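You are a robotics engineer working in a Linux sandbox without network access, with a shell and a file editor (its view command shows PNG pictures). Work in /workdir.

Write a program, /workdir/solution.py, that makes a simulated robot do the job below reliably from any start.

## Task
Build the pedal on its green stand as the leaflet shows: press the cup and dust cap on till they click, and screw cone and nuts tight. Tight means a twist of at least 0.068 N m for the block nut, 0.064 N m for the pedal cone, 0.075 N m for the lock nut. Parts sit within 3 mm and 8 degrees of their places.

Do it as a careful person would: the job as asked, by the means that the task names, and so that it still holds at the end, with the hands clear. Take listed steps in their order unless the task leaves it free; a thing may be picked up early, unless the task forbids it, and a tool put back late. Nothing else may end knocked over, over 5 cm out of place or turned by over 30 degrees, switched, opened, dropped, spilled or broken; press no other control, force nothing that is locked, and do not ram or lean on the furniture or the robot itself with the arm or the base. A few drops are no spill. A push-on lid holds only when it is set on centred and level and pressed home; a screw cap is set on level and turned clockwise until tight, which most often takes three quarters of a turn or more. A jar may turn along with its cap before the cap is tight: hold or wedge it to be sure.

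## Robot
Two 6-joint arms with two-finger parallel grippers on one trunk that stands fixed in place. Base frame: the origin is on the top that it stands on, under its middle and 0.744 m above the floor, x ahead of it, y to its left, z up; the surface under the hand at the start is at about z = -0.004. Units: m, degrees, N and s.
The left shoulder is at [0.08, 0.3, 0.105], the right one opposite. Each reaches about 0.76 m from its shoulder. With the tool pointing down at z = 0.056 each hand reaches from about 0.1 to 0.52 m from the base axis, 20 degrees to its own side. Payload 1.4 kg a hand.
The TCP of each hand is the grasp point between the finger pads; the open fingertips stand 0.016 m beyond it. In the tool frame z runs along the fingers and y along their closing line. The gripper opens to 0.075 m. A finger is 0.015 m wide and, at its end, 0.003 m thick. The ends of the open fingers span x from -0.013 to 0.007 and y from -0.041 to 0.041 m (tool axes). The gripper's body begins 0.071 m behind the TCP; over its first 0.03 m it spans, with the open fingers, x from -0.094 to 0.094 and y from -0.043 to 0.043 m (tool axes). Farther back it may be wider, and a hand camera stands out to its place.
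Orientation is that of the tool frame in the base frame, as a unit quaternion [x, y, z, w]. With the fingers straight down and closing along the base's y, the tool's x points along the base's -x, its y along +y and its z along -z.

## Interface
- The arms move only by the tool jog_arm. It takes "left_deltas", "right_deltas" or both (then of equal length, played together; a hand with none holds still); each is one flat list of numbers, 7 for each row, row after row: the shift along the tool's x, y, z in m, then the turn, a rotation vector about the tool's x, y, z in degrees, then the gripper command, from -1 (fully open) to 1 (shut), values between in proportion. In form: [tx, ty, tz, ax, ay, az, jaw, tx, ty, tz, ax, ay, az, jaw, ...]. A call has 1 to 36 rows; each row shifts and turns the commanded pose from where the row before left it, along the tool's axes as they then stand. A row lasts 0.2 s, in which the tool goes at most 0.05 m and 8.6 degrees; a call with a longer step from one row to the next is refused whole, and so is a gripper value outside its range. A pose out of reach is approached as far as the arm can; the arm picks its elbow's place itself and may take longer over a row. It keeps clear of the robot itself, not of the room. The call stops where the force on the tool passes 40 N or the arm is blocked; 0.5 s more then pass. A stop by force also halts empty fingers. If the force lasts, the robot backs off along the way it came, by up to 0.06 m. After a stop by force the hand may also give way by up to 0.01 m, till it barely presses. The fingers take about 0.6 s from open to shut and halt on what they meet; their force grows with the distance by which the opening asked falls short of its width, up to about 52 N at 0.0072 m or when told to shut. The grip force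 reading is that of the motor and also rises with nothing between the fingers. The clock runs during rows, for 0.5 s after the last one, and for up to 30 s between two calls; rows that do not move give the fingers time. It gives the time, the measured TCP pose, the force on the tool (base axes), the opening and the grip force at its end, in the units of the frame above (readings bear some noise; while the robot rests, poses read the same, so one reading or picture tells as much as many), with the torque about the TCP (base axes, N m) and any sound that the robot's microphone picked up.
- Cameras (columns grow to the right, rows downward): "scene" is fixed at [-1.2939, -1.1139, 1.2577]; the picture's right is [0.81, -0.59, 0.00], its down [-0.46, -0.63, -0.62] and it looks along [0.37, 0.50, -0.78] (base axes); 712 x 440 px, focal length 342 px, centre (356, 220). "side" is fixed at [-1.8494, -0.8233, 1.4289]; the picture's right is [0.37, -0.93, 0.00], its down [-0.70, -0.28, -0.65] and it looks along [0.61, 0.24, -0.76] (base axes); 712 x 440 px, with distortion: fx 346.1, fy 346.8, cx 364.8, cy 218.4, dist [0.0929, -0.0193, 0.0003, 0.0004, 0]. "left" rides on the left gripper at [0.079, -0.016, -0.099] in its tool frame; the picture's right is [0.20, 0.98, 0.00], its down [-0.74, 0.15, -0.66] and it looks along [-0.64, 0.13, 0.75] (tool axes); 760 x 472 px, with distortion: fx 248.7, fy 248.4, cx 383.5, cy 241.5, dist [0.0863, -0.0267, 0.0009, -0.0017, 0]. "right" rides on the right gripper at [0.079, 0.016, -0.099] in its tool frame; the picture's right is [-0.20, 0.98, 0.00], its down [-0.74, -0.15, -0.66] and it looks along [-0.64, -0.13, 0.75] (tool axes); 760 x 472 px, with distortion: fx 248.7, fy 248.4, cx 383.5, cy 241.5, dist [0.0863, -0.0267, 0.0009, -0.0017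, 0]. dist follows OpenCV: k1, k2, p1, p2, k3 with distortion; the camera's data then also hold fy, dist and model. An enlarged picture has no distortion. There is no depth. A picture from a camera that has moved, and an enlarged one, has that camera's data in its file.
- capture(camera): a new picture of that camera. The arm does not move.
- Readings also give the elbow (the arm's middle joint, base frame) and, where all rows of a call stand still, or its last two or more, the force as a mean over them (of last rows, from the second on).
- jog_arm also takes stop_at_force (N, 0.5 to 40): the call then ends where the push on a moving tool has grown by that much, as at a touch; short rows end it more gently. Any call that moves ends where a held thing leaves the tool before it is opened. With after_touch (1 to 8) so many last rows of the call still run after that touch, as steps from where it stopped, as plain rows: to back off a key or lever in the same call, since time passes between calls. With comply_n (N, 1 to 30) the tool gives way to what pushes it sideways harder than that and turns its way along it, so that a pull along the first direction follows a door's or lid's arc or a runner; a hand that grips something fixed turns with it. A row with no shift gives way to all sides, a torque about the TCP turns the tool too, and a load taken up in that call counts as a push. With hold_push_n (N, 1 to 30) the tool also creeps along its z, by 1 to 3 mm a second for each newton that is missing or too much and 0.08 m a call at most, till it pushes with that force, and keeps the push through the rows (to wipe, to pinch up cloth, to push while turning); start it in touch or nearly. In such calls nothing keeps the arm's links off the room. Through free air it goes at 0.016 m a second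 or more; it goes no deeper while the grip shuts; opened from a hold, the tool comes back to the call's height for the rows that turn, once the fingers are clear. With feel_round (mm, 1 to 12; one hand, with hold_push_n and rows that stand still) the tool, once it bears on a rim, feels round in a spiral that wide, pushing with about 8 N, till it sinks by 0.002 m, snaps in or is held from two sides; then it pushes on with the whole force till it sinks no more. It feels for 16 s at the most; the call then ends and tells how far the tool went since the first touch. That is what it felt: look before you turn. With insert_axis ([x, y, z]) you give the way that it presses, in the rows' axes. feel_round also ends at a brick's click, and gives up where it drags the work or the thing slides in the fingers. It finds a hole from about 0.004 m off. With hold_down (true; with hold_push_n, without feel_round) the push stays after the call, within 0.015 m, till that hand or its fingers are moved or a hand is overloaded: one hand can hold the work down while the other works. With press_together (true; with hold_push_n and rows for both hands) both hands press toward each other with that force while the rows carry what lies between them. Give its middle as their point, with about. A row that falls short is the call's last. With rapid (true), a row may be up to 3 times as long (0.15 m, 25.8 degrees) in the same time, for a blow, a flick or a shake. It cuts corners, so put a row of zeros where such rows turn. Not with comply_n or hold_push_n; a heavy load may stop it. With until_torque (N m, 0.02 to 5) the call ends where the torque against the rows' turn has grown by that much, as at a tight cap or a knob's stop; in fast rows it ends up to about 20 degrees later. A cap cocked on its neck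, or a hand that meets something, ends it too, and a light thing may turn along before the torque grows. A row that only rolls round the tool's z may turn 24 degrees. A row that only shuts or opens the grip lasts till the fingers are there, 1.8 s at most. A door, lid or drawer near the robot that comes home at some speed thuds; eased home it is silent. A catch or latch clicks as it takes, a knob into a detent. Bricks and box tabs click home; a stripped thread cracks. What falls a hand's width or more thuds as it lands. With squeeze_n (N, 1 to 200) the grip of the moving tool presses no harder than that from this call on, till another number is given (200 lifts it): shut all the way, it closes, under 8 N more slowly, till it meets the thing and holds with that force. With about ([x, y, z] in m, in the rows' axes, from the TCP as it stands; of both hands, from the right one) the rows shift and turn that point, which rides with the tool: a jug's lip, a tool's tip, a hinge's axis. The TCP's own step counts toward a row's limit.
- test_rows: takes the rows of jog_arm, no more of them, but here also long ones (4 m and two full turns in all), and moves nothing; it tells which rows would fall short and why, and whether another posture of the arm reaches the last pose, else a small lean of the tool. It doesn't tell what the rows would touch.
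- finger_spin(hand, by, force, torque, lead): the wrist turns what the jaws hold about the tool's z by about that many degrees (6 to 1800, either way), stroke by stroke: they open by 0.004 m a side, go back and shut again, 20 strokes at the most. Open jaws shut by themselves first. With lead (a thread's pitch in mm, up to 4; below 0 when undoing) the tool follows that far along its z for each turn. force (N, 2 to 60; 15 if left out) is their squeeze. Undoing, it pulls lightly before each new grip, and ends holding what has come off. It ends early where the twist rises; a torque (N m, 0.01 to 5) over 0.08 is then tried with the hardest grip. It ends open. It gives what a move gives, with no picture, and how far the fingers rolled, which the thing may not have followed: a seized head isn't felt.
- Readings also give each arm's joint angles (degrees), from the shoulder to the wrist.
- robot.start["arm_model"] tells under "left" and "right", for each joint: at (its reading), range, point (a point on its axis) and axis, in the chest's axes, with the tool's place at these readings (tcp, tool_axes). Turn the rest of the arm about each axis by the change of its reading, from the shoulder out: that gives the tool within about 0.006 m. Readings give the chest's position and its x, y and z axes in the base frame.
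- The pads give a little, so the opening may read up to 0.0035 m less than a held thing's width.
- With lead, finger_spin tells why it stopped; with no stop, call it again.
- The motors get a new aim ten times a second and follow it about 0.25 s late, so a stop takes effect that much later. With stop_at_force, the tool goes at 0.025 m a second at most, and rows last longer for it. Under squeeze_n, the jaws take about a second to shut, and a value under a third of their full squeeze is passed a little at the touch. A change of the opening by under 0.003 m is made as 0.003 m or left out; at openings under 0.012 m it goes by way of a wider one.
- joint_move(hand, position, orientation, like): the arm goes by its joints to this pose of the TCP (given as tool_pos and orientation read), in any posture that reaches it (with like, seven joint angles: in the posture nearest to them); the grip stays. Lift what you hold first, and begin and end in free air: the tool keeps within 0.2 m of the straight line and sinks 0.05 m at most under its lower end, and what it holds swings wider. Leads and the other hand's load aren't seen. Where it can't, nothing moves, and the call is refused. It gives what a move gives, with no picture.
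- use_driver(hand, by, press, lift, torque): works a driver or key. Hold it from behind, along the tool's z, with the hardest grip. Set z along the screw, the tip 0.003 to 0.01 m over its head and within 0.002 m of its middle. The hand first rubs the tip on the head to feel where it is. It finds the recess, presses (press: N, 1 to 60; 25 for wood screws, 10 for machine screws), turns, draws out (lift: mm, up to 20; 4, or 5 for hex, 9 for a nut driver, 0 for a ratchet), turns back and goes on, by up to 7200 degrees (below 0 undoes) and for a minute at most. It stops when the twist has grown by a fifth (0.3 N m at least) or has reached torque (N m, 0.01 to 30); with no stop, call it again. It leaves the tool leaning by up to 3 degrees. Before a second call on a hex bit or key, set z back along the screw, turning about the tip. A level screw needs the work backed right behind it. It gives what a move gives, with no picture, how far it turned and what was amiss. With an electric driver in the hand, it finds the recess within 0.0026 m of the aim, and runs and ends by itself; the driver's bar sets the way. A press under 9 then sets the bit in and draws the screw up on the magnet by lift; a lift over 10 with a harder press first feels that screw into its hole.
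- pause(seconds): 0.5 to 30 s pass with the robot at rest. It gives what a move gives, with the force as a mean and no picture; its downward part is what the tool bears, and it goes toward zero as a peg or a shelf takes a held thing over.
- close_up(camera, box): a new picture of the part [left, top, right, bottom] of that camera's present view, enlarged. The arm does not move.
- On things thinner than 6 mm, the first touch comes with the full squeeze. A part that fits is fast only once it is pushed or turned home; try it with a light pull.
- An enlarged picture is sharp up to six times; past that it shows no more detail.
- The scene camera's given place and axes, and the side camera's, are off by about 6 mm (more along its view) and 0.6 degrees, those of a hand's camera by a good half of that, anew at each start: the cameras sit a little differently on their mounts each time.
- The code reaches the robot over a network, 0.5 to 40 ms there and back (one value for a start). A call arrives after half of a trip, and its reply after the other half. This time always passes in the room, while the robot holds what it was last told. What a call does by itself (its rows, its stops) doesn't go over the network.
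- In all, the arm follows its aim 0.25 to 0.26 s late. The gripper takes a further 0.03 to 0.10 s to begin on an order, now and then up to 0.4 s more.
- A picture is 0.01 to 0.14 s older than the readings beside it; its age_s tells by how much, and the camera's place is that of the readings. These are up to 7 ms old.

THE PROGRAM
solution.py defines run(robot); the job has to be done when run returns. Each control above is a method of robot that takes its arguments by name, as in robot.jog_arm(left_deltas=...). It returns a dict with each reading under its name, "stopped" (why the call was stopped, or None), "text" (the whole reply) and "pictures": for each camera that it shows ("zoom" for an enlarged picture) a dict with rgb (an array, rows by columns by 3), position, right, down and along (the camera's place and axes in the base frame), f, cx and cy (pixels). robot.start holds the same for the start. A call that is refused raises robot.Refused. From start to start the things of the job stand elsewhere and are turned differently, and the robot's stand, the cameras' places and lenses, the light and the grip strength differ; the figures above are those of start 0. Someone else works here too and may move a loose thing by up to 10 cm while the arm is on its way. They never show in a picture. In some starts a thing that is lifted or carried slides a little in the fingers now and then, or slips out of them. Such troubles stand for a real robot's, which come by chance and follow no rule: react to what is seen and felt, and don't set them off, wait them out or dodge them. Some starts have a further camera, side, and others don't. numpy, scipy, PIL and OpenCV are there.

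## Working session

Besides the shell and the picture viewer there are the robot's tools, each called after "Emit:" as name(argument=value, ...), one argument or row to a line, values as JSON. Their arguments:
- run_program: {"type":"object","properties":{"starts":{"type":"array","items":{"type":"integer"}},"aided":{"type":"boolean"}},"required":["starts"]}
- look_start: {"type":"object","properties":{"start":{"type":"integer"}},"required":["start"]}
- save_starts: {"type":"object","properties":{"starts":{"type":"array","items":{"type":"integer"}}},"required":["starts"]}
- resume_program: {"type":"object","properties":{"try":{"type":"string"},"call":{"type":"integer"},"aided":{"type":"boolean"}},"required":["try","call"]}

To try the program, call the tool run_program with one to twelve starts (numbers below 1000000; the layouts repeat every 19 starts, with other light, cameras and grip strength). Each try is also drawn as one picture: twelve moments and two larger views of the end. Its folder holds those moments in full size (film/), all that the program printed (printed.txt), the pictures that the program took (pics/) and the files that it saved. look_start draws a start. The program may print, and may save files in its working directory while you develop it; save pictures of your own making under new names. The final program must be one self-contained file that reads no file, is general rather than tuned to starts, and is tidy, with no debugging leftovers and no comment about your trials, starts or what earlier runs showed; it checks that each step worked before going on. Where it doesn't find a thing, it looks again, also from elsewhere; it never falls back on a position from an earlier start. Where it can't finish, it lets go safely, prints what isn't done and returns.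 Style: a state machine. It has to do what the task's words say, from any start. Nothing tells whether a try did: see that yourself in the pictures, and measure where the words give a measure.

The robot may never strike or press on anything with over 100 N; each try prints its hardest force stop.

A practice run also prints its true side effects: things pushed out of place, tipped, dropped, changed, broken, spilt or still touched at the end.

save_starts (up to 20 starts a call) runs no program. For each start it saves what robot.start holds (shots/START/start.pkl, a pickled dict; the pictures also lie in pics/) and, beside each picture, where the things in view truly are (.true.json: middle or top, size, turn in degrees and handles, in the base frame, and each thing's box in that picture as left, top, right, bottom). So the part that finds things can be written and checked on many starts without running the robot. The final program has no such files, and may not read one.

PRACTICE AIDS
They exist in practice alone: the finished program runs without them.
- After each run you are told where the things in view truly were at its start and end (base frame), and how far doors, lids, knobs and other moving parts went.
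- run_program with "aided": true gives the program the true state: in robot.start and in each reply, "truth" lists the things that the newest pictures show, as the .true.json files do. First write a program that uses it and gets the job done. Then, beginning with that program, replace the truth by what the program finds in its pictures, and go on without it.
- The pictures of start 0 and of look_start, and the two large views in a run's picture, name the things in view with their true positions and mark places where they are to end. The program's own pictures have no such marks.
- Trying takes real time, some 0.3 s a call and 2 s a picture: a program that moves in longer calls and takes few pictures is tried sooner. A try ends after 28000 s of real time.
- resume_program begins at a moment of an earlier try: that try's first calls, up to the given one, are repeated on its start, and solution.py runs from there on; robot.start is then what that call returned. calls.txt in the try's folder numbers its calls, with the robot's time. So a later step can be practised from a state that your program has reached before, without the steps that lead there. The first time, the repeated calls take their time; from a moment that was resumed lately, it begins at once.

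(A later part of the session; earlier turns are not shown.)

```bash
cd /workdir && cat src/j_plan.py
```

```text
from i_gauge import *


# ---------------------------------------------------------------- choosing grips

@dataclass(eq=False)
class Grip:
    """A way to hold a part: its pose in the hand, and the band by which it is held."""
    frame: np.ndarray
    band: Band
    cost: float = 0.0

    @property
    def width(self):
        return self.band.width * MM

    def moved(self, by):
        return Grip(self.frame @ by, self.band, self.cost)

    def hand(self, place):
        return place @ inverse(self.frame)


@dataclass(eq=False)
class Descent:
    """A straight approach to a part's place, from the motor angles above to those below; way points back along it."""
    arm: Arm
    grip: Grip
    place: np.ndarray
    opening: float
    above: np.ndarray
    below: np.ndarray
    cost: float
    way: np.ndarray
    skew: float = 0.0  # how far the closing fingers are to swing a lying part round

    @property
    def yaw(self):
        return heading(self.place[:3, 0])

    @property
    def hand(self):
        return self.grip.hand(self.place)

    def hand_at(self, part):
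        """The hand's pose for the part where it is now. It does not follow a round part's turn about its axis."""
        place = skewed(part, part.place, self.skew)
        hand, axis = self.grip.hand(place), place[:3, 2] * (self.grip.band.turns == ALL_ROUND)
        return turned(hand, axis * (difference(self.hand, hand)[3:] @ axis), place[:3, 3])


def cheapest(choices):
    return min(filter(None, choices), key=lambda choice: choice.cost, default=None)


def grip_at(band, edge, lean, cost=0.0):
    """The grip whose fingertips reach to the height edge of a part, and lean by that angle from its axis."""
    axes = hand_axes(0, lean)
    reach = (TIP_CORNERS - PAD) @ axes[2]
    height = edge - (reach.min() if abs(lean) <= np.pi / 2 else reach.max())
    return Grip(inverse(pose((band.x * MM, 0, height) - axes @ PAD, axes)), band, cost)


def grips(bands, leans):
    for band, lean in itertools.product(bands, leans):
        edge, best = (band.lowest, 35) if abs(lean) <= 90 else (band.highest, -155)
        if edge is not None:
            grip = grip_at(band, edge * MM, lean * DEG, band.cost + abs(wrap((lean - best) * DEG)))
            yield grip.moved(pose(axes=rotation(-EZ * band.turns[0] * DEG)))


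def grip_of(part):
    return Grip(part.frame, part.band)


def around(grip):
    """The opening at which the fingers pass around a part's corners."""
    return 1.1 * grip.width + 6.5 * MM


def turned_over(kind):
    return pose(2 * kind.shape.middle[2] * EZ, rotation(EX * np.pi))


def skewed(part, place, skew):
    return turned(place, EZ * skew, apply(place, part.shape.middle))


def variants(kind, grip):
    """The grips that hold a part just as this one does, for all that can be told."""
    turned_ones = [grip.moved(pose(axes=rotation(EZ * (grip.band.turns[0] - turn) * DEG))) for turn in grip.band.turns]
    return turned_ones + [each.moved(turned_over(kind)) for each in turned_ones if kind.reversible]


def parting_way(hand, other):
    """The way by which a hand leaves another one without sweeping its fingers sideways through what both hold."""
    way = other[:3, 2] - hand[:3, 2]
    return unit(way - hand[:3, 1] * (way @ hand[:3, 1]))


def upright_grip(kind, grip):
    """The same grip with a reversible part counted as standing the way up that suits the hand."""
    return grip.moved(turned_over(kind)) if kind.reversible and grip.frame[:3, 2] @ (0.5, 0, 1) > 0 else grip


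class Planner:
    """Finds grips, and poses for them, that the arms reach with room to spare."""
    MARGIN = 4.5 * DEG
    HOVER = 22 * MM
    LEANS = (35, 27, 42, 18, 50, 60, 70, 80, 90, 8, -5, -20)
    ODD_LEANS = (-35, -50, -65, -80, -100, -115, -125, -135, -150, -165, 180, 165, 150, 135, 125, 115, 105)
    MEETING_RANGE = (0, -40, 45, -60, 35, -105), (100, 50, 150, 75, 145, 105)

    def __init__(self, cell):
        self.cell = cell
        self.postures = cell.random.uniform(*self.MEETING_RANGE, (15000, 6)) * DEG
        self.daring = False  # whether plans may use up most of that room

    def strain(self, arm, angles):
        """How awkward a posture is; after a setback also how far it is out of favour, by chance."""
        near_limit = max(0.0, 1 - arm.real.margin(angles) / (12 * DEG))
        stretched = max(0.0, 1 - angles[2]) + 6 * max(0.0, 0.55 - angles[2])
        whim = 0.15 * min(self.cell.setbacks, 3) * self.cell.random.random()
        return near_limit + stretched + 0.25 * (angles[4] - np.pi / 2) ** 2 + 0.15 * angles[5] ** 2 + whim

    def crowding(self, arm, angles, hand, opening, without=()):
        """How close a posture comes to things, or None if it is too close."""
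        camera, least = (CAMERA_CASE, 2.5) if self.daring else (CAMERA_ROOM, 8)
        bodies, links = arm.hand_bodies(hand, opening, camera), arm.link_bodies(angles)
        floor, furniture, small = self.cell.floor, self.cell.furniture, self.cell.small_things(without)
        return tightness((bodies[:2], floor, 0, 1), (bodies[:2], small, 0.8, 5), (bodies[:2], furniture, least / 2, 12),
                         (bodies[2:], floor + small + self.cell.plinths, least, 20), (bodies, links[:1], 15, 30),
                         (bodies[2:] + links, furniture, least + 4, 30), (links[1:], floor + small, least + 4, 25),
                         (bodies + links[1:], arm.twin.link_bodies(arm.PARKED)[:1], 30, 70))

    def descent(self, arm, grip, place, opening, rises, without=(), way=EZ):
        """The way to a place from the farthest of rises (least, most) that the arm can make."""
        hand = grip.hand(place)
        angles = below = arm.reach(hand)
        cost = 0.0
        for rise in np.unique(np.r_[np.arange(0, rises[1], 12 * MM), rises]):
            higher = None if angles is None else arm.reach(shifted(hand, rise * way), angles)
            crowding = None if higher is None else self.crowding(arm, higher, shifted(hand, rise * way), opening, without)
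            if crowding is None:
                if rise <= rises[0]:
                    return None
                cost += 6 * (rises[1] - rise)
                break
            angles, cost = higher, max(cost, crowding + self.strain(arm, higher))
        return Descent(arm, grip, place, opening, angles, below, cost + grip.cost, way)

    def easiest(self, arm, options, work_out, enough=3):
        """The best descent for the (grip, place) options, of which those with easy postures are tried first."""
        postures = [(arm.reach(grip.hand(place)), grip, place) for grip, place in options]
        postures = sorted((p for p in postures if p[0] is not None), key=lambda p: self.strain(arm, p[0]))
        return cheapest(itertools.islice(filter(None, (work_out(grip, place) for _, grip, place in postures)), enough))

    def picking(self, arm, part, grip, place, skew=0.0):
        """The way down to a part that lies at place, or that is to lie there."""
        def work_out(variant, _):
            for spare in (22, 14, 8):
                opening = min(grip.width + spare * MM + part.kind.height * abs(np.sin(skew)), arm.WIDEST)
                descent = self.descent(arm, variant, place, opening, (least, max(least, 115 * MM)), [part])
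                if descent:
                    eye = (descent.hand @ arm.mount)[:3, 3] + 20 * MM * EZ
                    unseen = hidden(apply(place, part.shape.corners), eye, self.cell.things([part])[2:], 0).mean()
                    return replace(descent, cost=descent.cost + 2 * unseen + (22 - spare) / 20 + 3 * abs(skew), skew=skew)
            return None

        place = skewed(part, place, skew)
        least = 175 * MM - place[2, 3] if apply(place, part.shape.corners)[:, 2].min() > 50 * MM else 35 * MM
        hands = [(variant, variant.hand(place)) for variant in variants(part.kind, grip)]
        slant, tilt = np.array((30, 76) if self.daring else (12, 62)) * DEG
        return self.easiest(arm, [(variant, place) for variant, hand in hands
                                  if abs(hand[2, 1]) < np.sin(slant) and hand[2, 2] < -np.cos(tilt)], work_out)

    def placing(self, arm, step, grip, part):
        """The way down the step's rod or spindle, as far as the fingers can go along."""
        def work_out(_, place):
            for drop in np.unique(np.minimum([0, 2, 4, 7, 10, 15], max(0, step.mouths[-1] - 3 - step.rest))) * MM:
                rise = step.mouths[0] * MM + self.HOVER - place[2, 3] - drop
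                descent = self.descent(arm, grip, shifted(place, drop * EZ), grip.width + 5 * MM, (rise, rise), [part])
                if descent:
                    descent.cost += drop / (60 * MM if step.kind.thin else 8 * MM)
                    return descent
            return None

        folds = step.kind.folds if step.kind.keyed else 24
        return self.easiest(arm, [(grip, step.frame(step.rest * MM, 2 * np.pi * k / folds)) for k in range(folds)], work_out, 2)

    def delivering(self, part, step):
        """The way onto the pedal for a part that is held; one that swivels may come to it aslant."""
        turns = np.array([0, -10, 10, -20, 20, -30, 30] if part.kind.swivels else [0]) * DEG
        held = (Grip(turned(part.frame, EY * turn, part.frame[:3, 3]), part.band) for turn in turns)
        return next(filter(None, (self.placing(part.holder, step, grip, part) for grip in held)), None)

    def building(self, part, step):
        """The (arm, grip) pairs with which a part can be built in, with the cost of that in the grip; the best first."""
        descents = filter(None, (self.placing(arm, step, grip, part)
                                 for arm in self.cell.arms for grip in grips(part.kind.bands, self.LEANS)))
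        return [(d.arm, Grip(d.grip.frame, d.grip.band, d.cost)) for d in sorted(descents, key=lambda d: d.cost)]

    def direct(self, part, place, building):
        """The best descent to a part with one of the grips in which it can be built in."""
        best = None
        for arm, grip in building:
            if best is None or grip.cost + 0.3 < best.cost:
                best = cheapest([best, self.picking(arm, part, grip, place)])
        return best

    def meeting(self, giver, part, held, grip):
        """(How tight it is, the way of approach in the giver's hand) if one hand is to take what the other holds."""
        hand, cost = grip.hand(held.frame), 0.0
        mine = giver.hand_bodies(HERE, held.width) + giver.hand_bodies(HERE, held.width + 12 * MM)
        way, retreat = parting_way(hand, HERE), parting_way(HERE, hand)
        for gap, spare in (*((-gap * retreat, 0) for gap in (0, 10, 30)), *((gap * way, 18) for gap in (0, 8, 20, 45))):
            theirs = giver.twin.hand_bodies(shifted(hand, gap * MM), grip.width + spare * MM)
            tight = tightness((theirs[:2], mine[:2] + mine[4:6], 2, 8), (theirs[2:], mine[2:6], 12, 40), (theirs[:2], mine[2:4], 12, 30))
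            if tight is None:
                return None
            cost = max(cost, tight)
        unseen = hidden(apply(held.frame, part.shape.corners), (hand @ giver.twin.mount)[:3, 3], mine[:4], 0).mean()
        return cost + 2 * unseen, way

    def handing(self, giver, part, held, building):
        """The giver's motor angles, and the other arm's descent, for taking over a part in the grip held; or None."""
        def traits(hands):
            return np.hstack([hands[:, :3, 3], 0.15 * hands[:, :3, 0], 0.15 * hands[:, :3, 2]])

        taker = giver.twin
        meetings = [(variant, self.meeting(giver, part, held, variant))
                    for arm, grip in building if arm is taker for variant in variants(part.kind, grip)]
        meetings = sorted(((Grip(grip.frame, grip.band, grip.cost + meeting[0]), meeting[1])
                           for grip, meeting in meetings if meeting), key=lambda meeting: meeting[0].cost)
        if not meetings:
            return None
        offers, takes = (np.array([arm.real.forward(angles) for angles in self.postures]) for arm in (giver, taker))
        handy, tree, choices = np.nonzero(np.abs(offers[:, 2, 3] - 0.3) < 0.12)[0], KDTree(traits(takes)), []
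        for grip, way in meetings[:24]:
            for index in handy[np.argsort(tree.query(traits(offers[handy] @ grip.hand(held.frame)))[0])[:6]]:
                angles, offer = self.postures[index], offers[index]
                descent = self.descent(taker, grip, offer @ held.frame, grip.width + 18 * MM, (40 * MM, 60 * MM), [part],
                                       offer[:3, :3] @ way)
                if descent and self.apart(giver, angles, descent):
                    choices.append((descent.cost + self.strain(giver, angles), angles, descent))
        return min(choices, key=lambda choice: choice[0])[1:] if choices else None

    def apart(self, giver, angles, descent):
        """Whether the giver, at these motor angles, is clear of all things and of the arm that takes over."""
        taker, hand, links = descent.arm, descent.hand, giver.link_bodies(angles)
        mine, theirs = giver.hand_bodies(giver.real.forward(angles), 40 * MM), taker.link_bodies(descent.below)
        tight = tightness((mine, self.cell.things() + links[:1] + theirs, 45, 46), (mine, [(CLUTTER, HERE)], 25, 26),
                          (links, self.cell.things()[2:] + theirs + taker.hand_bodies(hand, 40 * MM), 25, 26))
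        return tight is not None and giver.allowed_beside(angles, (descent.below, descent.above))

    def clearings(self, part):
        """A few free spots on the board, those first that lie within easy reach of both arms."""
        spots = apply(self.cell.board, np.array(list(itertools.product(range(-220, 221, 10), range(-80, 81, 10), [0]))) * MM)
        for shape, frame in self.cell.small_things([part]):
            spots = spots[shape.box_gap(apply(inverse(frame), spots)) > part.shape.radius + 18 * MM]
        while len(spots):
            spot = spots[np.argmin(sum((np.linalg.norm(spots - arm.foot, axis=1) - 0.3) ** 2 for arm in self.cell.arms))]
            spots = spots[np.linalg.norm(spots - spot, axis=1) > 70 * MM]
            yield spot

    def setting_down(self, arm, part, held, building=None):
        """A descent that lays a part on the board; with building, so that it can then be built in without more ado."""
        for spot, tilt in itertools.product(itertools.islice(self.clearings(part), 6), part.kind.rests):
            for attitude in part.kind.attitudes(tilt, 30 * DEG):
                descent = self.picking(arm, part, held, shifted(attitude, spot))
                if descent and (building is None or self.direct(part, descent.place, building)):
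                    return descent
        return None

    def fetching(self, parts, building):
        """The one of the parts, and the descent to it, by which it gets to the pedal with the least regripping."""
        direct = {self.direct(part, part.frame, building): part for part in parts}
        if any(direct):
            return direct[cheapest(direct)], cheapest(direct)
        bands, leans, skews = parts[0].kind.bands, self.LEANS + self.ODD_LEANS, [0]
        if self.daring:
            bands, leans, skews = [*bands, *parts[0].kind.last_resorts], range(-178, 181, 2), (0, -7, 7, -15, 15, -30, 30)
        taken = {self.picking(arm, part, grip, part.frame, skew * DEG): part for part in parts for arm in self.cell.arms
                 for grip in grips(bands, leans) for skew in (skews if abs(part.frame[2, 2]) < 0.5 else [0])}
        pickings = sorted(filter(None, taken), key=lambda descent: descent.cost - 0.7 * descent.grip.cost)
        for sequel, descent in itertools.product((self.handing, self.setting_down), pickings[:8]):
            if sequel(descent.arm, taken[descent], descent.grip, building):
                return taken[descent], descent
        return taken[cheapest(taken)], cheapest(taken)

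    # screwing and pressing

    def stack(self, step):
        """The parts that the fingertips come close to, by design, while they fix a part."""
        return [part for part in self.cell.parts if part.step and (part.step.x == step.x or part.kind is PLATE)]

    def fixing(self, arm, part, grip, azimuth):
        """The way down to a part on the pedal for open fingers that lean toward azimuth."""
        place = part.step.held_at(part.frame[2, 3], azimuth)
        rise = 180 * MM - apply(grip.hand(place), TIP_CORNERS)[:, 2].min()
        return self.descent(arm, grip, place, around(grip), (rise, rise), self.stack(part.step))

    def pressing(self, part):
        hold, found = part.step.hold, []
        for arm, lean in itertools.product(self.cell.arms, np.array([12, 20, 28, 36, 45]) * DEG):
            options = [(grip_at(hold, hold.lowest * MM, lean, 2 * lean), part.step.frame(part.frame[2, 3], turn * DEG))
                       for turn in ALL_ROUND]
            found.append(self.easiest(arm, options, lambda grip, place: self.fixing(arm, part, grip, heading(place[:3, 0]))))
        return cheapest(found)

    def turning(self, part):
        """The best (descent to a nut, angle through which the hand can swing, half of it to either side)."""
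        step, choices = part.step, []
        for arm, lean in itertools.product(self.cell.arms, np.array([14, 21, 28, 36, 45]) * DEG):
            grip, arc = grip_at(step.hold, step.hold.lowest * MM, lean), []
            for azimuth in heading(-arm.foot) + np.arange(-90, 91, 5) * DEG:
                angles, crowding = arm.reach(grip.hand(shifted(step.held_at(part.frame[2, 3], azimuth), 3 * MM * EZ))), None
                if arm.real.margin(angles) > self.MARGIN:
                    crowding = self.crowding(arm, angles, grip.hand(step.held_at(0, azimuth)), around(grip), self.stack(step))
                arc = [] if crowding is None else [*arc, (azimuth, crowding + 0.3 * self.strain(arm, angles))]
                eye = (grip.hand(step.held_at(0, azimuth)) @ arm.mount)[:3, 3]
                shown = not STAND.hides(apply(step.frame(), np.array([(0, 3.5, 10.5), (0, -3.5, 10.5)]) * MM), eye, 0).any()
                for first in range(len(arc) - 5 if shown or not step.x else 0):
                    span, worst = azimuth - arc[first][0], max(cost for _, cost in arc[first:])
                    choices.append((worst + 3 / span + lean, arm, grip, azimuth, span))
        for _, arm, grip, azimuth, span in sorted(choices, key=lambda choice: choice[0]):
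            descent = self.fixing(arm, part, grip, azimuth - span / 2)
            if descent:
                return descent, span
        return None, 0.0
```

```bash
cd /workdir && cat src/m_search.py src/n_job.py
```

```text
from l_fix import *


# ---------------------------------------------------------------- looking for parts

def silhouette(view, shape, frame):
    mask = np.zeros(view.size[::-1], np.uint8)
    cv2.fillConvexPoly(mask, cv2.convexHull(np.round(view.project(apply(frame, shape.corners))).astype(np.int32)), 1)
    return mask


@dataclass
class Verdict:
    """What a thing may be, and how it then lies."""
    sureness: float
    kind: Kind
    frame: np.ndarray


def likeliest(verdicts):
    """The verdicts that come close to the surest one, which is put first."""
    verdicts = sorted(verdicts, key=lambda verdict: -verdict.sureness)
    return [verdict for verdict in verdicts if verdict.sureness > verdicts[0].sureness - 0.22]


class Finder:
    """Looks for parts: on their pegs, and wherever something shows that is not the wood of board and table."""
    AREA = np.array([0.48, 0.32])
    SPOTS = np.array(list(itertools.product(np.arange(-0.44, 0.45, 0.04), np.arange(-0.28, 0.29, 0.04), [0.01])))
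    RANGE = 0.34
    GROUND = (BOARD, TABLE, PEG)

    def __init__(self, cell):
        self.cell = cell
        self.woods = {arm: {} for arm in cell.arms}

    def missing(self, kind=None):
        return [part for part in self.cell.parts if part.frame is None and kind in (None, part.kind)]

    def refit(self, view, kind, frames):
        reach = 10 * MM * view.focal[0] / norm(frames[0][:3, 3] - view.eye)
        return best_fit(view, [(kind.shape, HERE)], frames, reach, lambda frame: resting_doubt(kind, frame, 4 * MM))

    def accept(self, rivals):
        """Takes note of a thing, after more looks at it from low down if the verdicts on it are close."""
        for _ in range(3):
            skew = 0.12 * level(self.cell.random.uniform(0, 2 * np.pi)) - 0.06 * EZ
            arm = len(rivals) > 1 and self.visit(rivals[0].frame[:3, 3] * (1, 1, 0), skew)
            if arm:
                view = self.cell.look(arm, apply(rivals[0].frame, rivals[0].kind.shape.corners), self.GROUND, border=20)
                rivals = likeliest(Verdict(each.sureness + self.refit(view, each.kind, [each.frame]).merit, each.kind, each.frame)
                                 for each in rivals)
                trace("  again", view.n, [(r.kind.name, r.frame[2, 2].round(1).item(), round(r.sureness, 2)) for r in rivals])  # DEV
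        for part in self.missing(rivals[0].kind)[:1]:
            part.frame, part.doubt = rivals[0].frame, resting_doubt(part.kind, rivals[0].frame, 4 * MM)
            trace("  FOUND", part.kind.name, apply(part.frame, part.shape.middle) / MM, part.frame[:3, 2].round(2))  # DEV

    def patches(self, arm, view, oddness):
        """The patches of a picture that are unlike the wood, each with whether most of it shows."""
        grid = np.stack(np.meshgrid(*(np.arange(1.5, size, 4) for size in view.size)), axis=-1)
        ground = on_level(view, grid.reshape(-1, 2), 1 * MM)
        free = (np.abs(ground[:, :2]) < self.AREA).all(axis=1) & ~hidden(ground, view.eye, view.blockers, 3.5 * MM)
        tone, inward = cv2.GaussianBlur(view.tone, (0, 0), 0.8), self.cell.inward(ground)
        for name, zone in (("board", inward > 10 * MM), ("table", inward < -20 * MM)):
            samples = view.sample(tone, grid).reshape(-1, 3)[zone & free]
            if len(samples) > 600:
                mean, covariance = np.median(samples, axis=0), np.diag([0.12, 0.04, 0.02]) ** 2
                for _ in range(3):
                    misfit = (np.linalg.solve(covariance, (samples - mean).T).T * (samples - mean)).sum(axis=1)
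                    usual = samples[misfit <= max(10, np.percentile(misfit, 20))]
                    mean, covariance = usual.mean(axis=0), np.cov(usual.T) + np.diag([0.08, 0.02, 0.01]) ** 2
                self.woods[arm][name] = mean, np.linalg.cholesky(np.linalg.inv(covariance))
        mask = free = cv2.resize(free.reshape(grid.shape[:2]).astype(np.uint8), view.size, interpolation=cv2.INTER_NEAREST)
        for mean, whitening in self.woods[arm].values():
            mask = mask & (np.linalg.norm((tone - mean) @ whitening, axis=2) > oddness)
        for operation, size in ((cv2.MORPH_CLOSE, 7), (cv2.MORPH_OPEN, 7)):
            mask = cv2.morphologyEx(mask, operation, cv2.getStructuringElement(cv2.MORPH_ELLIPSE, (size, size)))
        count, labels = cv2.connectedComponents(mask)
        inner = cv2.erode(free, np.ones((5, 5), np.uint8), borderValue=0)
        return [(labels == k, inner[labels == k].mean() > 0.72) for k in range(1, count)]

    def laid(self, view, pixel, kind, tilt):
        """The frames of a part that shows at the pixel and lies at that tilt on the board or on the table."""
        attitudes, frames = kind.attitudes(tilt, 12 * DEG), []
        for floor, least, most in ((0, -10 * MM, np.inf), (TABLE_LEVEL, -np.inf, 0)):
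            spot = on_level(view, pixel, floor + apply(attitudes[0], kind.shape.middle)[2])[0]
            if least < self.cell.inward(spot) < most or floor and not frames:
                frames += [shifted(attitude, (*spot[:2], floor)) for attitude in attitudes]
        return frames

    def fit_resting(self, view, spot, kind, tilt):
        """The best fit of a part at that tilt that covers the spot in the picture."""
        bodies, pixel, scale = [(kind.shape, HERE)], view.project(spot)[0], view.focal[0] / norm(spot - view.eye)
        if kind in (BARREL, BLOCK):  # of a long thing, only one end may stand out
            places = [place for frame in self.laid(view, pixel, kind, tilt)
                      for place in view.slide(placed(bodies, frame), kind.shape.radius * scale, 4)]
            pixel = pixel + max(places, key=lambda place: place[0], default=(0, 0))[1]
        return best_fit(view, bodies, self.laid(view, pixel, kind, tilt), 10 * MM * scale,
                        lambda frame: resting_doubt(kind, frame, 10 * MM))

    def oddity(self, arm, kind, frame, tones):
        """How much speaks against a thing with these tones being a part of that kind which lies at frame."""
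        dark = np.percentile(tones[:, 0], 75) < max(mean[0] for mean, _ in self.woods[arm].values()) - 0.45
        warmth, greenness = np.median(tones[:, 1:], axis=0)
        pegs = [self.cell.peg(step) for step in STEPS if step.kind is kind and step.pegged]
        astray = pegs and all(norm(peg[:3, 3] - frame[:3, 3]) > 15 * MM + kind.height for peg in pegs) \
            and all(part.last_seen is None for part in self.missing(kind))
        return (0.3 * (kind is not CONE and dark != (kind is BLOCK)) + 0.6 * (greenness > max(0.12, warmth / 2))
                + 0.3 * bool(astray) + 0.1 * (not self.missing(kind)) + 0.06 * (abs(frame[2, 2]) < 0.9))

    def identify(self, arm, wide, patch, view, spot):
        """The likeliest verdicts on a patch of the wide picture, by the enlarged view of it."""
        verdicts, size = [], np.sqrt(patch.sum() / np.pi) * apply(inverse(wide.frame), spot)[2] / wide.focal[0]
        for kind in dict.fromkeys(part.kind for part in self.cell.parts if not part.step):
            for tilt in kind.rests if size < 2 * kind.shape.radius else ():
                fit = self.fit_resting(view, spot, kind, tilt)
                cover, core = silhouette(wide, kind.shape, fit.frame), silhouette(view, kind.shape, fit.frame)
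                tones = view.tone[cv2.erode(core, np.ones((7, 7), np.uint8)) > 0]
                if fit.merit > 0.33 and cover.any() and len(tones):
                    explained = cv2.dilate(cover, np.ones((7, 7), np.uint8))[patch].mean()
                    filled = 0.6 if kind is BARREL else patch[cover > 0].mean()
                    sure = fit.merit + 0.6 * explained + 0.3 * filled - self.oddity(arm, kind, fit.frame, tones)
                    verdicts.append(Verdict(sure, kind, fit.frame))
                    self.told.append((sure, "%s%d %.2f (m%.2f e%.2f f%.2f o%.2f)" % (kind.name, tilt, sure, fit.merit, explained, filled, self.oddity(arm, kind, fit.frame, tones))))  # DEV
        return likeliest(verdicts)

    def on_pegs(self, arm, wide):
        """The likeliest verdicts on each missing part that shows on its peg."""
        for step in STEPS:
            kind, frame = step.kind, self.cell.peg(step)
            corners = apply(frame, kind.shape.corners)
            if self.missing(kind) and step.pegged and norm(frame[:3, 3] - wide.eye) < self.RANGE \
                    and wide.sees(corners + MM * EZ, 10).mean() > 0.85:
                view = self.cell.look(arm, corners, self.GROUND, border=16)
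                fits = [self.refit(view, kind, [frame @ way_up @ spin for spin in kind.spins(10 * DEG)])
                        for way_up in (HERE, turned_over(kind))[:2 - kind.reversible]]
                rivals = likeliest(Verdict(fit.merit, kind, fit.frame) for fit in fits)
                trace("  peg", view.n, kind.name, [round(fit.merit, 2) for fit in fits], (fits[0].frame[:3, 3] - frame[:3, 3]) / MM)  # DEV
                if rivals[0].sureness > 0.42:
                    wide.blockers.append((kind.shape, rivals[0].frame))
                    yield rivals

    def scan(self, arm, oddness, certainty):
        """Examines all that is near the camera. Tells which spots it has seen, and where else something may be."""
        wide = self.cell.look(arm, without=self.GROUND)
        leads, things = [], list(self.on_pegs(arm, wide))
        for patch, whole in self.patches(arm, wide, oddness):
            ground = on_level(wide, np.argwhere(patch)[:, ::-1], 8 * MM)
            spot, known = ground.mean(axis=0), [(rivals[0].kind.shape, rivals[0].frame) for rivals in things]
            if norm(np.ptp(ground, axis=0)) > 0.22 or hidden(spot[None], wide.eye, known, 3 * MM).any():
                continue
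            if not whole or norm(spot - wide.eye) > self.RANGE + 0.04:
                leads += [spot] * bool(whole)
                continue
            view = self.cell.look(arm, ground, self.GROUND, border=45)
            self.told = []  # DEV
            rivals = self.identify(arm, wide, patch, view, spot)
            trace("  patch", view.n, (spot / MM).round(), [t for _, t in sorted(self.told)[:-3:-1]])  # DEV
            if rivals and rivals[0].sureness > certainty:
                things.append(rivals)
        seen = np.linalg.norm(self.SPOTS - wide.eye, axis=1) < self.RANGE
        for offset in np.array([(28, 0, 0), (-28, 0, 0), (0, 28, 0), (0, -28, 0), (0, 0, 50)]) * MM:
            seen &= arm.camera().sees(self.SPOTS + offset)
        for rivals in things:
            if any(self.missing(verdict.kind) for verdict in rivals):
                self.accept(rivals)
        return seen & wide.sees(self.SPOTS), leads

    def visit(self, spot, skew):
        """Brings a camera above the spot, and toward skew from it. Gives the arm, or None if none can see the spot."""
        for arm in sorted(self.cell.arms, key=lambda arm: abs(norm(arm.foot - spot) - 0.3)):
            def cost(offsets, postures):
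                return 9 * np.linalg.norm(offsets - skew - 0.21 * EZ, axis=1) + 0.2 * np.linalg.norm(postures - arm.angles, axis=1)

            goals = self.cell.viewpoints(arm, spot + np.array([(-20, -20, 0), (20, 20, 0), (0, 0, 30)]) * MM, cost,
                                         [(STAND, HERE), *self.cell.furniture])
            goals = [goal for goal in itertools.islice(goals, 3) if norm(arm.camera(arm.real.forward(goal)).eye - spot) < self.RANGE]
            if goals:
                self.cell.park(arm.twin)
                arm.set_opening(arm.WIDEST)
                if self.cell.go_to_any(arm, goals):
                    return arm
        return None

    def search(self, hints):
        """Scans the table, from the hints outward and more keenly each round, until no part is missing."""
        for oddness, certainty in ((4.3, 1.3), (3.6, 1.25), (3.0, 1.19)):
            unseen, leads = np.ones(len(self.SPOTS), bool), list(hints)
            if oddness < 4 and (self.missing(CUP) or self.missing(CAP)):  # the one may have been taken for the other
                for part in self.cell.parts:
                    if part.kind in (CUP, CAP) and part.frame is not None and not part.step:
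                        part.lose()
            while self.missing() and unseen.any():
                remoteness = np.linalg.norm(self.SPOTS[:, None, :2] - np.array(leads)[:, :2], axis=2).min(axis=1)
                index = np.argmin(np.where(unseen, remoteness + 0.2 * np.linalg.norm(self.SPOTS * (1, 2, 0), axis=1), np.inf))
                arm = self.visit(self.SPOTS[index], 0.07 * level(self.cell.random.uniform(0, 2 * np.pi)))
                unseen &= np.linalg.norm(self.SPOTS - self.SPOTS[index], axis=1) > 0.045
                trace("  visit", self.SPOTS[index], arm and arm.side, unseen.sum())  # DEV
                if arm:
                    seen, found = self.scan(arm, oddness, certainty)
                    unseen, leads = unseen & ~seen, leads + found
from m_search import *


# ---------------------------------------------------------------- the state machine

class State(enum.Enum):
    SET_UP = enum.auto()
    DECIDE = enum.auto()
    FIND = enum.auto()
    PICK = enum.auto()
    PUT_ON = enum.auto()
    REGRIP = enum.auto()
    CHECK = enum.auto()
    FIX = enum.auto()
    NEXT_STEP = enum.auto()
    RECOVER = enum.auto()
    FINISH = enum.auto()
    DONE = enum.auto()


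class Job:
    """Works through the leaflet. Each state is the method of its name, which gives the next state or raises a Setback."""
    PATIENCE = 10  # setbacks in one step
    MOST_GRIPS = 9  # of one part

    def __init__(self, robot):
        self.troubles = Setback, robot.Refused
        self.cell = Cell(robot)
        self.planner, gauge = Planner(self.cell), Gauge(self.cell)
        self.handler, self.fixer = Handler(self.cell, gauge), Fixer(self.cell, gauge, self.planner)
        self.finder = Finder(self.cell)
        self.steps = list(STEPS)
        self.part = None
        self.calibrated = False
        self.grips = self.reseatings = 0

    def run(self):
        state = State.SET_UP
        state = getattr(self, "first", state)  # DEV
        while state is not State.DONE:
            try:
                watch(self, state)  # DEV
                state = getattr(self, state.name.lower())()
            except self.troubles as trouble:
                watch(self, state, trouble)  # DEV
                print(f"{state.name}: {trouble}")
                self.cell.setbacks += 1
                self.planner.daring |= isinstance(trouble, Impasse)
                state = State.RECOVER if self.cell.setbacks < self.PATIENCE else State.FINISH

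    @property
    def step(self):
        return self.steps[0]

    def set_up(self):
        self.cell.raise_arms()
        self.cell.find_board()
        for arm in self.cell.arms:
            self.cell.calibrate(arm)
            self.cell.park(arm)
        self.calibrated, self.cell.setbacks = True, 0
        return State.DECIDE

    def candidates(self):
        return [part for part in self.cell.parts
                if part.kind is self.step.kind and part.step in (None, self.step) and part.frame is not None]

    def decide(self):
        self.part = next((part for part in self.candidates() if part.holder or part.step), None)
        if self.part:
            return State.PUT_ON if self.part.holder else State.CHECK
        return State.FIND if self.finder.missing(self.step.kind) else State.PICK

    def find(self):
        for part in self.finder.missing():
            if part.kind is self.step.kind and part.last_seen is not None \
                    and norm(part.last_seen[:2] - self.step.frame()[:2, 3]) < 12 * MM:
                part.build_in(self.step, min(part.last_seen[2], self.step.mouths[0] * MM), 0)
                if self.handler.locate_built(part):
                    return State.DECIDE
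                part.lose()
        self.finder.search([self.cell.peg(step)[:3, 3] if part.last_seen is None else part.last_seen
                            for step, part in zip(STEPS, self.cell.parts) if part.frame is None])
        if self.finder.missing(self.step.kind):
            self.cell.setbacks += 2
            raise Setback(f"the {self.step.kind.name} is nowhere to be seen")
        return State.PICK

    def pick(self):
        parts = [self.part] if self.part else self.candidates()
        for part in parts:
            self.cell.ground(part)
        self.part, descent = self.planner.fetching(parts, self.planner.building(parts[0], self.step))
        if descent is None:
            for part in parts:
                if not part.step:
                    part.lose()
            raise Impasse(f"no arm can take the {self.step.kind.name}")
        self.grips += 1
        self.handler.pick(self.part, descent)
        return State.PUT_ON

    def put_on(self):
        descent = self.planner.delivering(self.part, self.step)
        if descent is None:
            return State.REGRIP if self.grips < self.MOST_GRIPS else State.FINISH
        self.cell.hush()
        self.handler.put_on(self.part, self.step, descent)
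        return State.CHECK

    def regrip(self):
        part, arm, held = self.part, self.part.holder, grip_of(self.part)
        building = self.planner.building(part, self.step)
        meeting = self.planner.handing(arm, part, held, building) if self.cell.setbacks % 4 < 3 else None
        self.grips += 1
        if meeting:
            self.handler.hand_over(part, *meeting)
            return State.PUT_ON
        descent = self.planner.setting_down(arm, part, held, building) or self.planner.setting_down(arm, part, held)
        if descent is None:
            raise Impasse(f"the {part.kind.name} cannot be regripped")
        self.handler.set_down(part, descent)
        return State.PICK

    def check(self):
        part = self.part
        if self.handler.locate_built(part):
            if not self.handler.sits_well(part) and self.reseatings < 2:
                self.reseatings += 1
                return State.PICK
        elif part.kind is not CAGE or self.cell.heard("thud"):  # the cup may well hide the cage
            part.lose()
            raise Setback(f"the {part.kind.name} is not on the pedal")
        return State.FIX if self.step.fixing else State.NEXT_STEP

    def fix(self):
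        getattr(self.fixer, self.step.fixing)(self.part)
        self.cell.follow_stand()
        return State.NEXT_STEP

    def next_step(self):
        step = self.steps.pop(0)
        self.part.frame = step.frame(yaw=0 if step.kind is PLATE else heading(self.part.frame[:3, 0]))
        self.cell.setbacks = self.grips = self.reseatings = 0
        self.planner.daring = False
        print(f"The {step.kind.name} is in place.")
        return State.DECIDE if self.steps else State.FINISH

    def free(self, arm):
        """Takes stock of what an arm holds, opens it if that is nothing, and backs it out of any tight place."""
        arm.rest()
        if arm.part and not arm.holds(arm.part.band.width * MM):
            arm.part.lose()
        if not arm.part and arm.opening < arm.width + 2 * MM:
            arm.let_go(min(arm.width + 8 * MM, arm.WIDEST))
        arm.back_out()

    def recover(self):
        if not self.calibrated:
            return State.SET_UP
        for arm in sorted(self.cell.arms, key=lambda arm: arm.part is not None):
            self.free(arm)
        if self.cell.setbacks % 3 == 2:
            self.cell.follow_stand()
        return State.DECIDE

    def put_away(self, arm):
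        descent = arm.part and self.planner.setting_down(arm, arm.part, grip_of(arm.part))
        if descent:
            self.handler.set_down(arm.part, descent)

    def finish(self):
        for action, arm in itertools.product((self.free, self.put_away, self.free, self.cell.park), self.cell.arms):
            try:
                action(arm)
            except self.troubles as trouble:
                print(f"FINISH: {trouble}")
        print("Not done: " + ", ".join(step.kind.name for step in self.steps) if self.steps else "The pedal is built.")
        return State.DONE


def run(robot):
    Job(robot).run()
def watch(*a): pass  # DEV
```

```bash
cd /workdir && cat src/d_view.py; cat dev/ed.py
```

```text
from c_kit import *


# ---------------------------------------------------------------- pictures

class Camera:
    """A lens at a pose, with the bodies that stand in its way."""

    def __init__(self, picture, frame, blockers=()):
        self.frame = frame
        self.blockers = list(blockers)
        self.focal = np.array([picture["f"], picture.get("fy", picture["f"])], float)
        self.centre = np.array([picture["cx"], picture["cy"]], float) - 0.5
        self.dist = np.array(picture.get("dist", np.zeros(5)), float)
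        self.size = np.array(picture["rgb"].shape[1::-1])

    @property
    def eye(self):
        return self.frame[:3, 3]

    def moved(self, frame):
        result = copy.copy(self)
        result.frame, result.blockers = frame @ self.frame, placed(self.blockers, frame)
        return result

    def project(self, points):
        local = apply(inverse(self.frame), np.atleast_2d(points))
        x, y = (local[:, :2] / np.maximum(local[:, 2:], 1e-3)).T
        k1, k2, p1, p2, _ = self.dist
        r2 = np.minimum(x * x + y * y, 3.2)
        radial = 1 + k1 * r2 + k2 * r2 * r2
        bent = np.c_[x * radial + 2 * p1 * x * y + p2 * (r2 + 2 * x * x),
                     y * radial + 2 * p2 * x * y + p1 * (r2 + 2 * y * y)]
        return np.where((r2 < 3.2)[:, None], bent, np.c_[x, y]) * self.focal + self.centre

    def rays(self, pixels):
        seen = ((np.atleast_2d(pixels) - self.centre) / self.focal).reshape(-1, 1, 2)
        flat = cv2.undistortPoints(seen, np.eye(3), self.dist).reshape(-1, 2)
        return unit(np.c_[flat, np.ones(len(flat))]) @ self.frame[:3, :3].T

    def inside(self, pixels, border=3):
        return ((pixels > border) & (pixels < self.size - 1 - border)).all(axis=1)

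    def sees(self, points, border=3):
        return self.inside(self.project(points), border) & ~hidden(points, self.eye, self.blockers, 0.4 * MM)


class View(Camera):
    """One picture and the camera that took it."""
    BINS = 12

    def __init__(self, picture, frame, blockers=()):
        super().__init__(picture, frame, blockers)
        self.rgb = picture["rgb"]
        r, g, b = cv2.split(np.log(cv2.GaussianBlur(self.rgb.astype(np.float32), (0, 0), 0.9) + 25))
        self.tone = cv2.merge([(r + g + b) / 3, 1.2 * (r - b), 1.2 * (g - (r + b) / 2)])
        self.slope_u = cv2.Sobel(self.tone, cv2.CV_32F, 1, 0, scale=1 / 8)
        self.slope_v = cv2.Sobel(self.tone, cv2.CV_32F, 0, 1, scale=1 / 8)
        strength = np.sqrt((self.slope_u[::4, ::4] ** 2 + self.slope_v[::4, ::4] ** 2).sum(axis=2))
        self.faint = max(0.012, 2.5 * float(np.percentile(strength, 40)))
        self._maps = {}

    def sample(self, image, pixels):
        return cv2.remap(image, pixels.astype(np.float32), None, cv2.INTER_LINEAR, borderMode=cv2.BORDER_REPLICATE)

    def trace(self, points, tangents):
        """Where edge points show, and the edges' normals there."""
        pixels = self.project(points)
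        along = unit(self.project(points + 0.1 * MM * tangents) - pixels)
        return pixels, np.c_[-along[:, 1], along[:, 0]]

    def outline(self, bodies):
        points, tangents = visible_edges(bodies, self.eye, self.blockers)
        keep = self.inside(self.project(points))
        return points[keep], tangents[keep]

    def nearest_edges(self, pixels, normals, reach, stride):
        """For each point, how far along its normal the likeliest edge lies, and how clear it is (0 to 1)."""
        steps = np.arange(-np.ceil(reach) - 1, np.ceil(reach) + 2)
        grid = pixels[:, None] + steps[None, :, None] * normals[:, None]
        aside = stride * normals[:, None, ::-1] * (1, -1)  # three samples along an edge even out a thread's teeth
        su, sv = (sum(self.sample(slope, grid + k * aside) for k in (-1, 0, 1)) / 3 for slope in (self.slope_u, self.slope_v))
        nu, nv = normals[:, 0, None, None], normals[:, 1, None, None]
        across = ((su * nu + sv * nv) ** 2).sum(axis=2)
        along = ((sv * nu - su * nv) ** 2).sum(axis=2)
        clear = (across / (across + 6 * along + self.faint ** 2))[:, 1:-1]
        height = np.sqrt(across)
        before, here, after = height[:, :-2], height[:, 1:-1], height[:, 2:]
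        peak = (here >= before) & (here > after)
        offset = steps[1:-1] + np.where(peak, 0.5 * (before - after) / np.minimum(before - 2 * here + after, -1e-9), 0)
        best = np.argmax(peak * clear * here ** 0.3 * np.exp(-0.7 * (offset / reach) ** 2), axis=1)
        rows = np.arange(len(pixels))
        return offset[rows, best], (peak * clear)[rows, best]

    def edge_maps(self, cell):
        """For each edge direction, how clearly such an edge shows near each cell of the picture."""
        if cell not in self._maps:
            uu, vv, uv = ((a * b).sum(axis=2) for a, b in ((self.slope_u, self.slope_u), (self.slope_v, self.slope_v),
                                                           (self.slope_u, self.slope_v)))
            maps = []
            for angle in np.arange(self.BINS) * np.pi / self.BINS:
                c, s = float(np.cos(angle)), float(np.sin(angle))
                across = c * c * uu + s * s * vv + 2 * c * s * uv
                clear = across / (across + 6 * (uu + vv - across) + 3 * self.faint ** 2)
                clear = cv2.dilate(cv2.blur(clear, (3, 3)), np.ones((cell + 1 | 1,) * 2, np.uint8))
                maps.append(cv2.GaussianBlur(clear, (0, 0), cell / 2)[::cell, ::cell])
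            self._maps[cell] = np.array(maps)
        return self._maps[cell]

    def slide(self, bodies, reach, cell, count=1):
        """The best (score, shift in pixels) pairs for the bodies' outline slid over the picture."""
        points, tangents = self.outline(bodies)
        if len(points) < 10:
            return []
        keep = np.linspace(0, len(points) - 1, min(len(points), 220)).astype(int)
        pixels, normals = self.trace(points[keep], tangents[keep])
        span = int(np.ceil(reach / cell))
        maps = np.pad(self.edge_maps(cell), ((0, 0), (span, span + 1), (span, span + 1)), constant_values=0.1)
        bins = np.round(np.arctan2(normals[:, 1], normals[:, 0]) * self.BINS / np.pi).astype(int) % self.BINS
        weights = np.bincount(bins // 2, minlength=self.BINS)[bins // 2] ** -0.5
        total = np.zeros((2 * span + 1,) * 2, np.float32)
        for (u, v), k, weight in zip(np.round(pixels / cell).astype(int), bins, weights / weights.sum()):
            total += np.float32(weight) * maps[k, v:v + 2 * span + 1, u:u + 2 * span + 1]
        squares = np.linspace(-1, 1, 2 * span + 1, dtype=np.float32) ** 2
        total -= 0.06 * (squares[:, None] + squares)
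        rows, columns = np.nonzero(total >= cv2.dilate(total, np.ones((5, 5), np.uint8)))
        order = np.argsort(-total[rows, columns])[:count]
        return [(float(total[rows[i], columns[i]]), cell * np.array([columns[i] - span, rows[i] - span])) for i in order]


@dataclass(eq=False)
class Fit:
    """A pose found in pictures: score is the share of its count edge points that show, info what they tell of it."""
    frame: np.ndarray
    score: float = 0.0
    info: np.ndarray = None
    count: int = 1
    expected: np.ndarray = None
    doubt: np.ndarray = None
    surprise: float = 0.0

    @property
    def merit(self):
        return self.score - self.surprise / min(self.count, 120)


def fit_edges(views, bodies, frame, covariance, expected=None, reaches=(8, 5, 3, 2)):
    """Moves the bodies' frame until their outline lies on the pictures' edges; covariance is that of expected."""
    expected = frame if expected is None else expected
    prior = np.linalg.inv(covariance + 1e-14 * np.eye(6))
    info, hits = None, []
    for reach in reaches:
        back = inverse(frame)
        outlines = [(view, *view.outline(placed(bodies, frame))) for view in views]
        outlines = [(view, p, t) for view, p, t in outlines if len(p) >= 6]
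        if not outlines:
            return Fit(frame)
        per_mm = np.mean([view.focal[0] * MM / norm(p.mean(axis=0) - view.eye) for view, p, _ in outlines])
        outlines = [(view, apply(back, p), t @ frame[:3, :3]) for view, p, t in outlines]
        noise = np.hypot(0.5, 0.09 * per_mm)
        reach = max(reach, 3 * noise)
        for _ in range(2):
            rows, offsets, clears = [], [], []
            for view, own_points, own_tangents in outlines:
                points = apply(frame, own_points)
                pixels, normals = view.trace(points, own_tangents @ frame[:3, :3].T)
                offset, clear = view.nearest_edges(pixels, normals, reach, 0.3 * per_mm)
                pull = np.stack([((view.project(points + 1e-5 * axis) - pixels) * normals).sum(axis=1) * 1e5
                                 for axis in np.eye(3)], axis=1)
                rows.append(np.c_[pull, np.cross(points - frame[:3, 3], pull)])
                offsets.append(offset)
                clears.append(clear)
            rows, offset, clear = np.vstack(rows), np.concatenate(offsets), np.concatenate(clears)
            drift, step = difference(frame, expected), np.zeros(6)
            trust = min(0.5, 35 / len(offset)) / noise ** 2
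            for width in (reach, 0.7 * reach, 0.5 * reach):
                weight = trust * clear ** 2 / (1 + ((offset - rows @ step) / width) ** 2) ** 2
                info = rows.T @ (rows * weight[:, None])
                step = np.linalg.solve(info + prior, rows.T @ (weight * offset) - prior @ drift)
            hits = clear * np.exp(-0.5 * ((offset - rows @ step) / (1 + noise)) ** 2)
            frame = nudged(frame, step)
    drift = difference(frame, expected)
    return Fit(frame, float(np.mean(hits)), info, len(hits), expected, covariance, float(drift @ prior @ drift))


def swung(view, frame, anchor, shift):
    """The frame turned about the camera so that the point anchor shows shift pixels farther on."""
    before, after = unit(anchor - view.eye), view.rays(view.project(anchor) + shift)[0]
    axis = np.cross(before, after)
    return turned(frame, unit(axis) * np.arcsin(min(1.0, norm(axis))), view.eye)
def sub(f,a,b,n=1):
    f='/workdir/'+(f if '/' in f else 'src/'+f+'.py'); s=open(f).read(); assert a in s,(f,a); open(f,'w').write(s.replace(a,b) if n==0 else s.replace(a,b,n))
def cut(f,a,b,new):
    """replace from the start of a up to (not including) b; b=None: to the end"""
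    f='/workdir/'+(f if '/' in f else 'src/'+f+'.py'); s=open(f).read(); i=s.index(a); j=len(s) if b is None else s.index(b,i+1); open(f,'w').write(s[:i]+new+s[j:])
```

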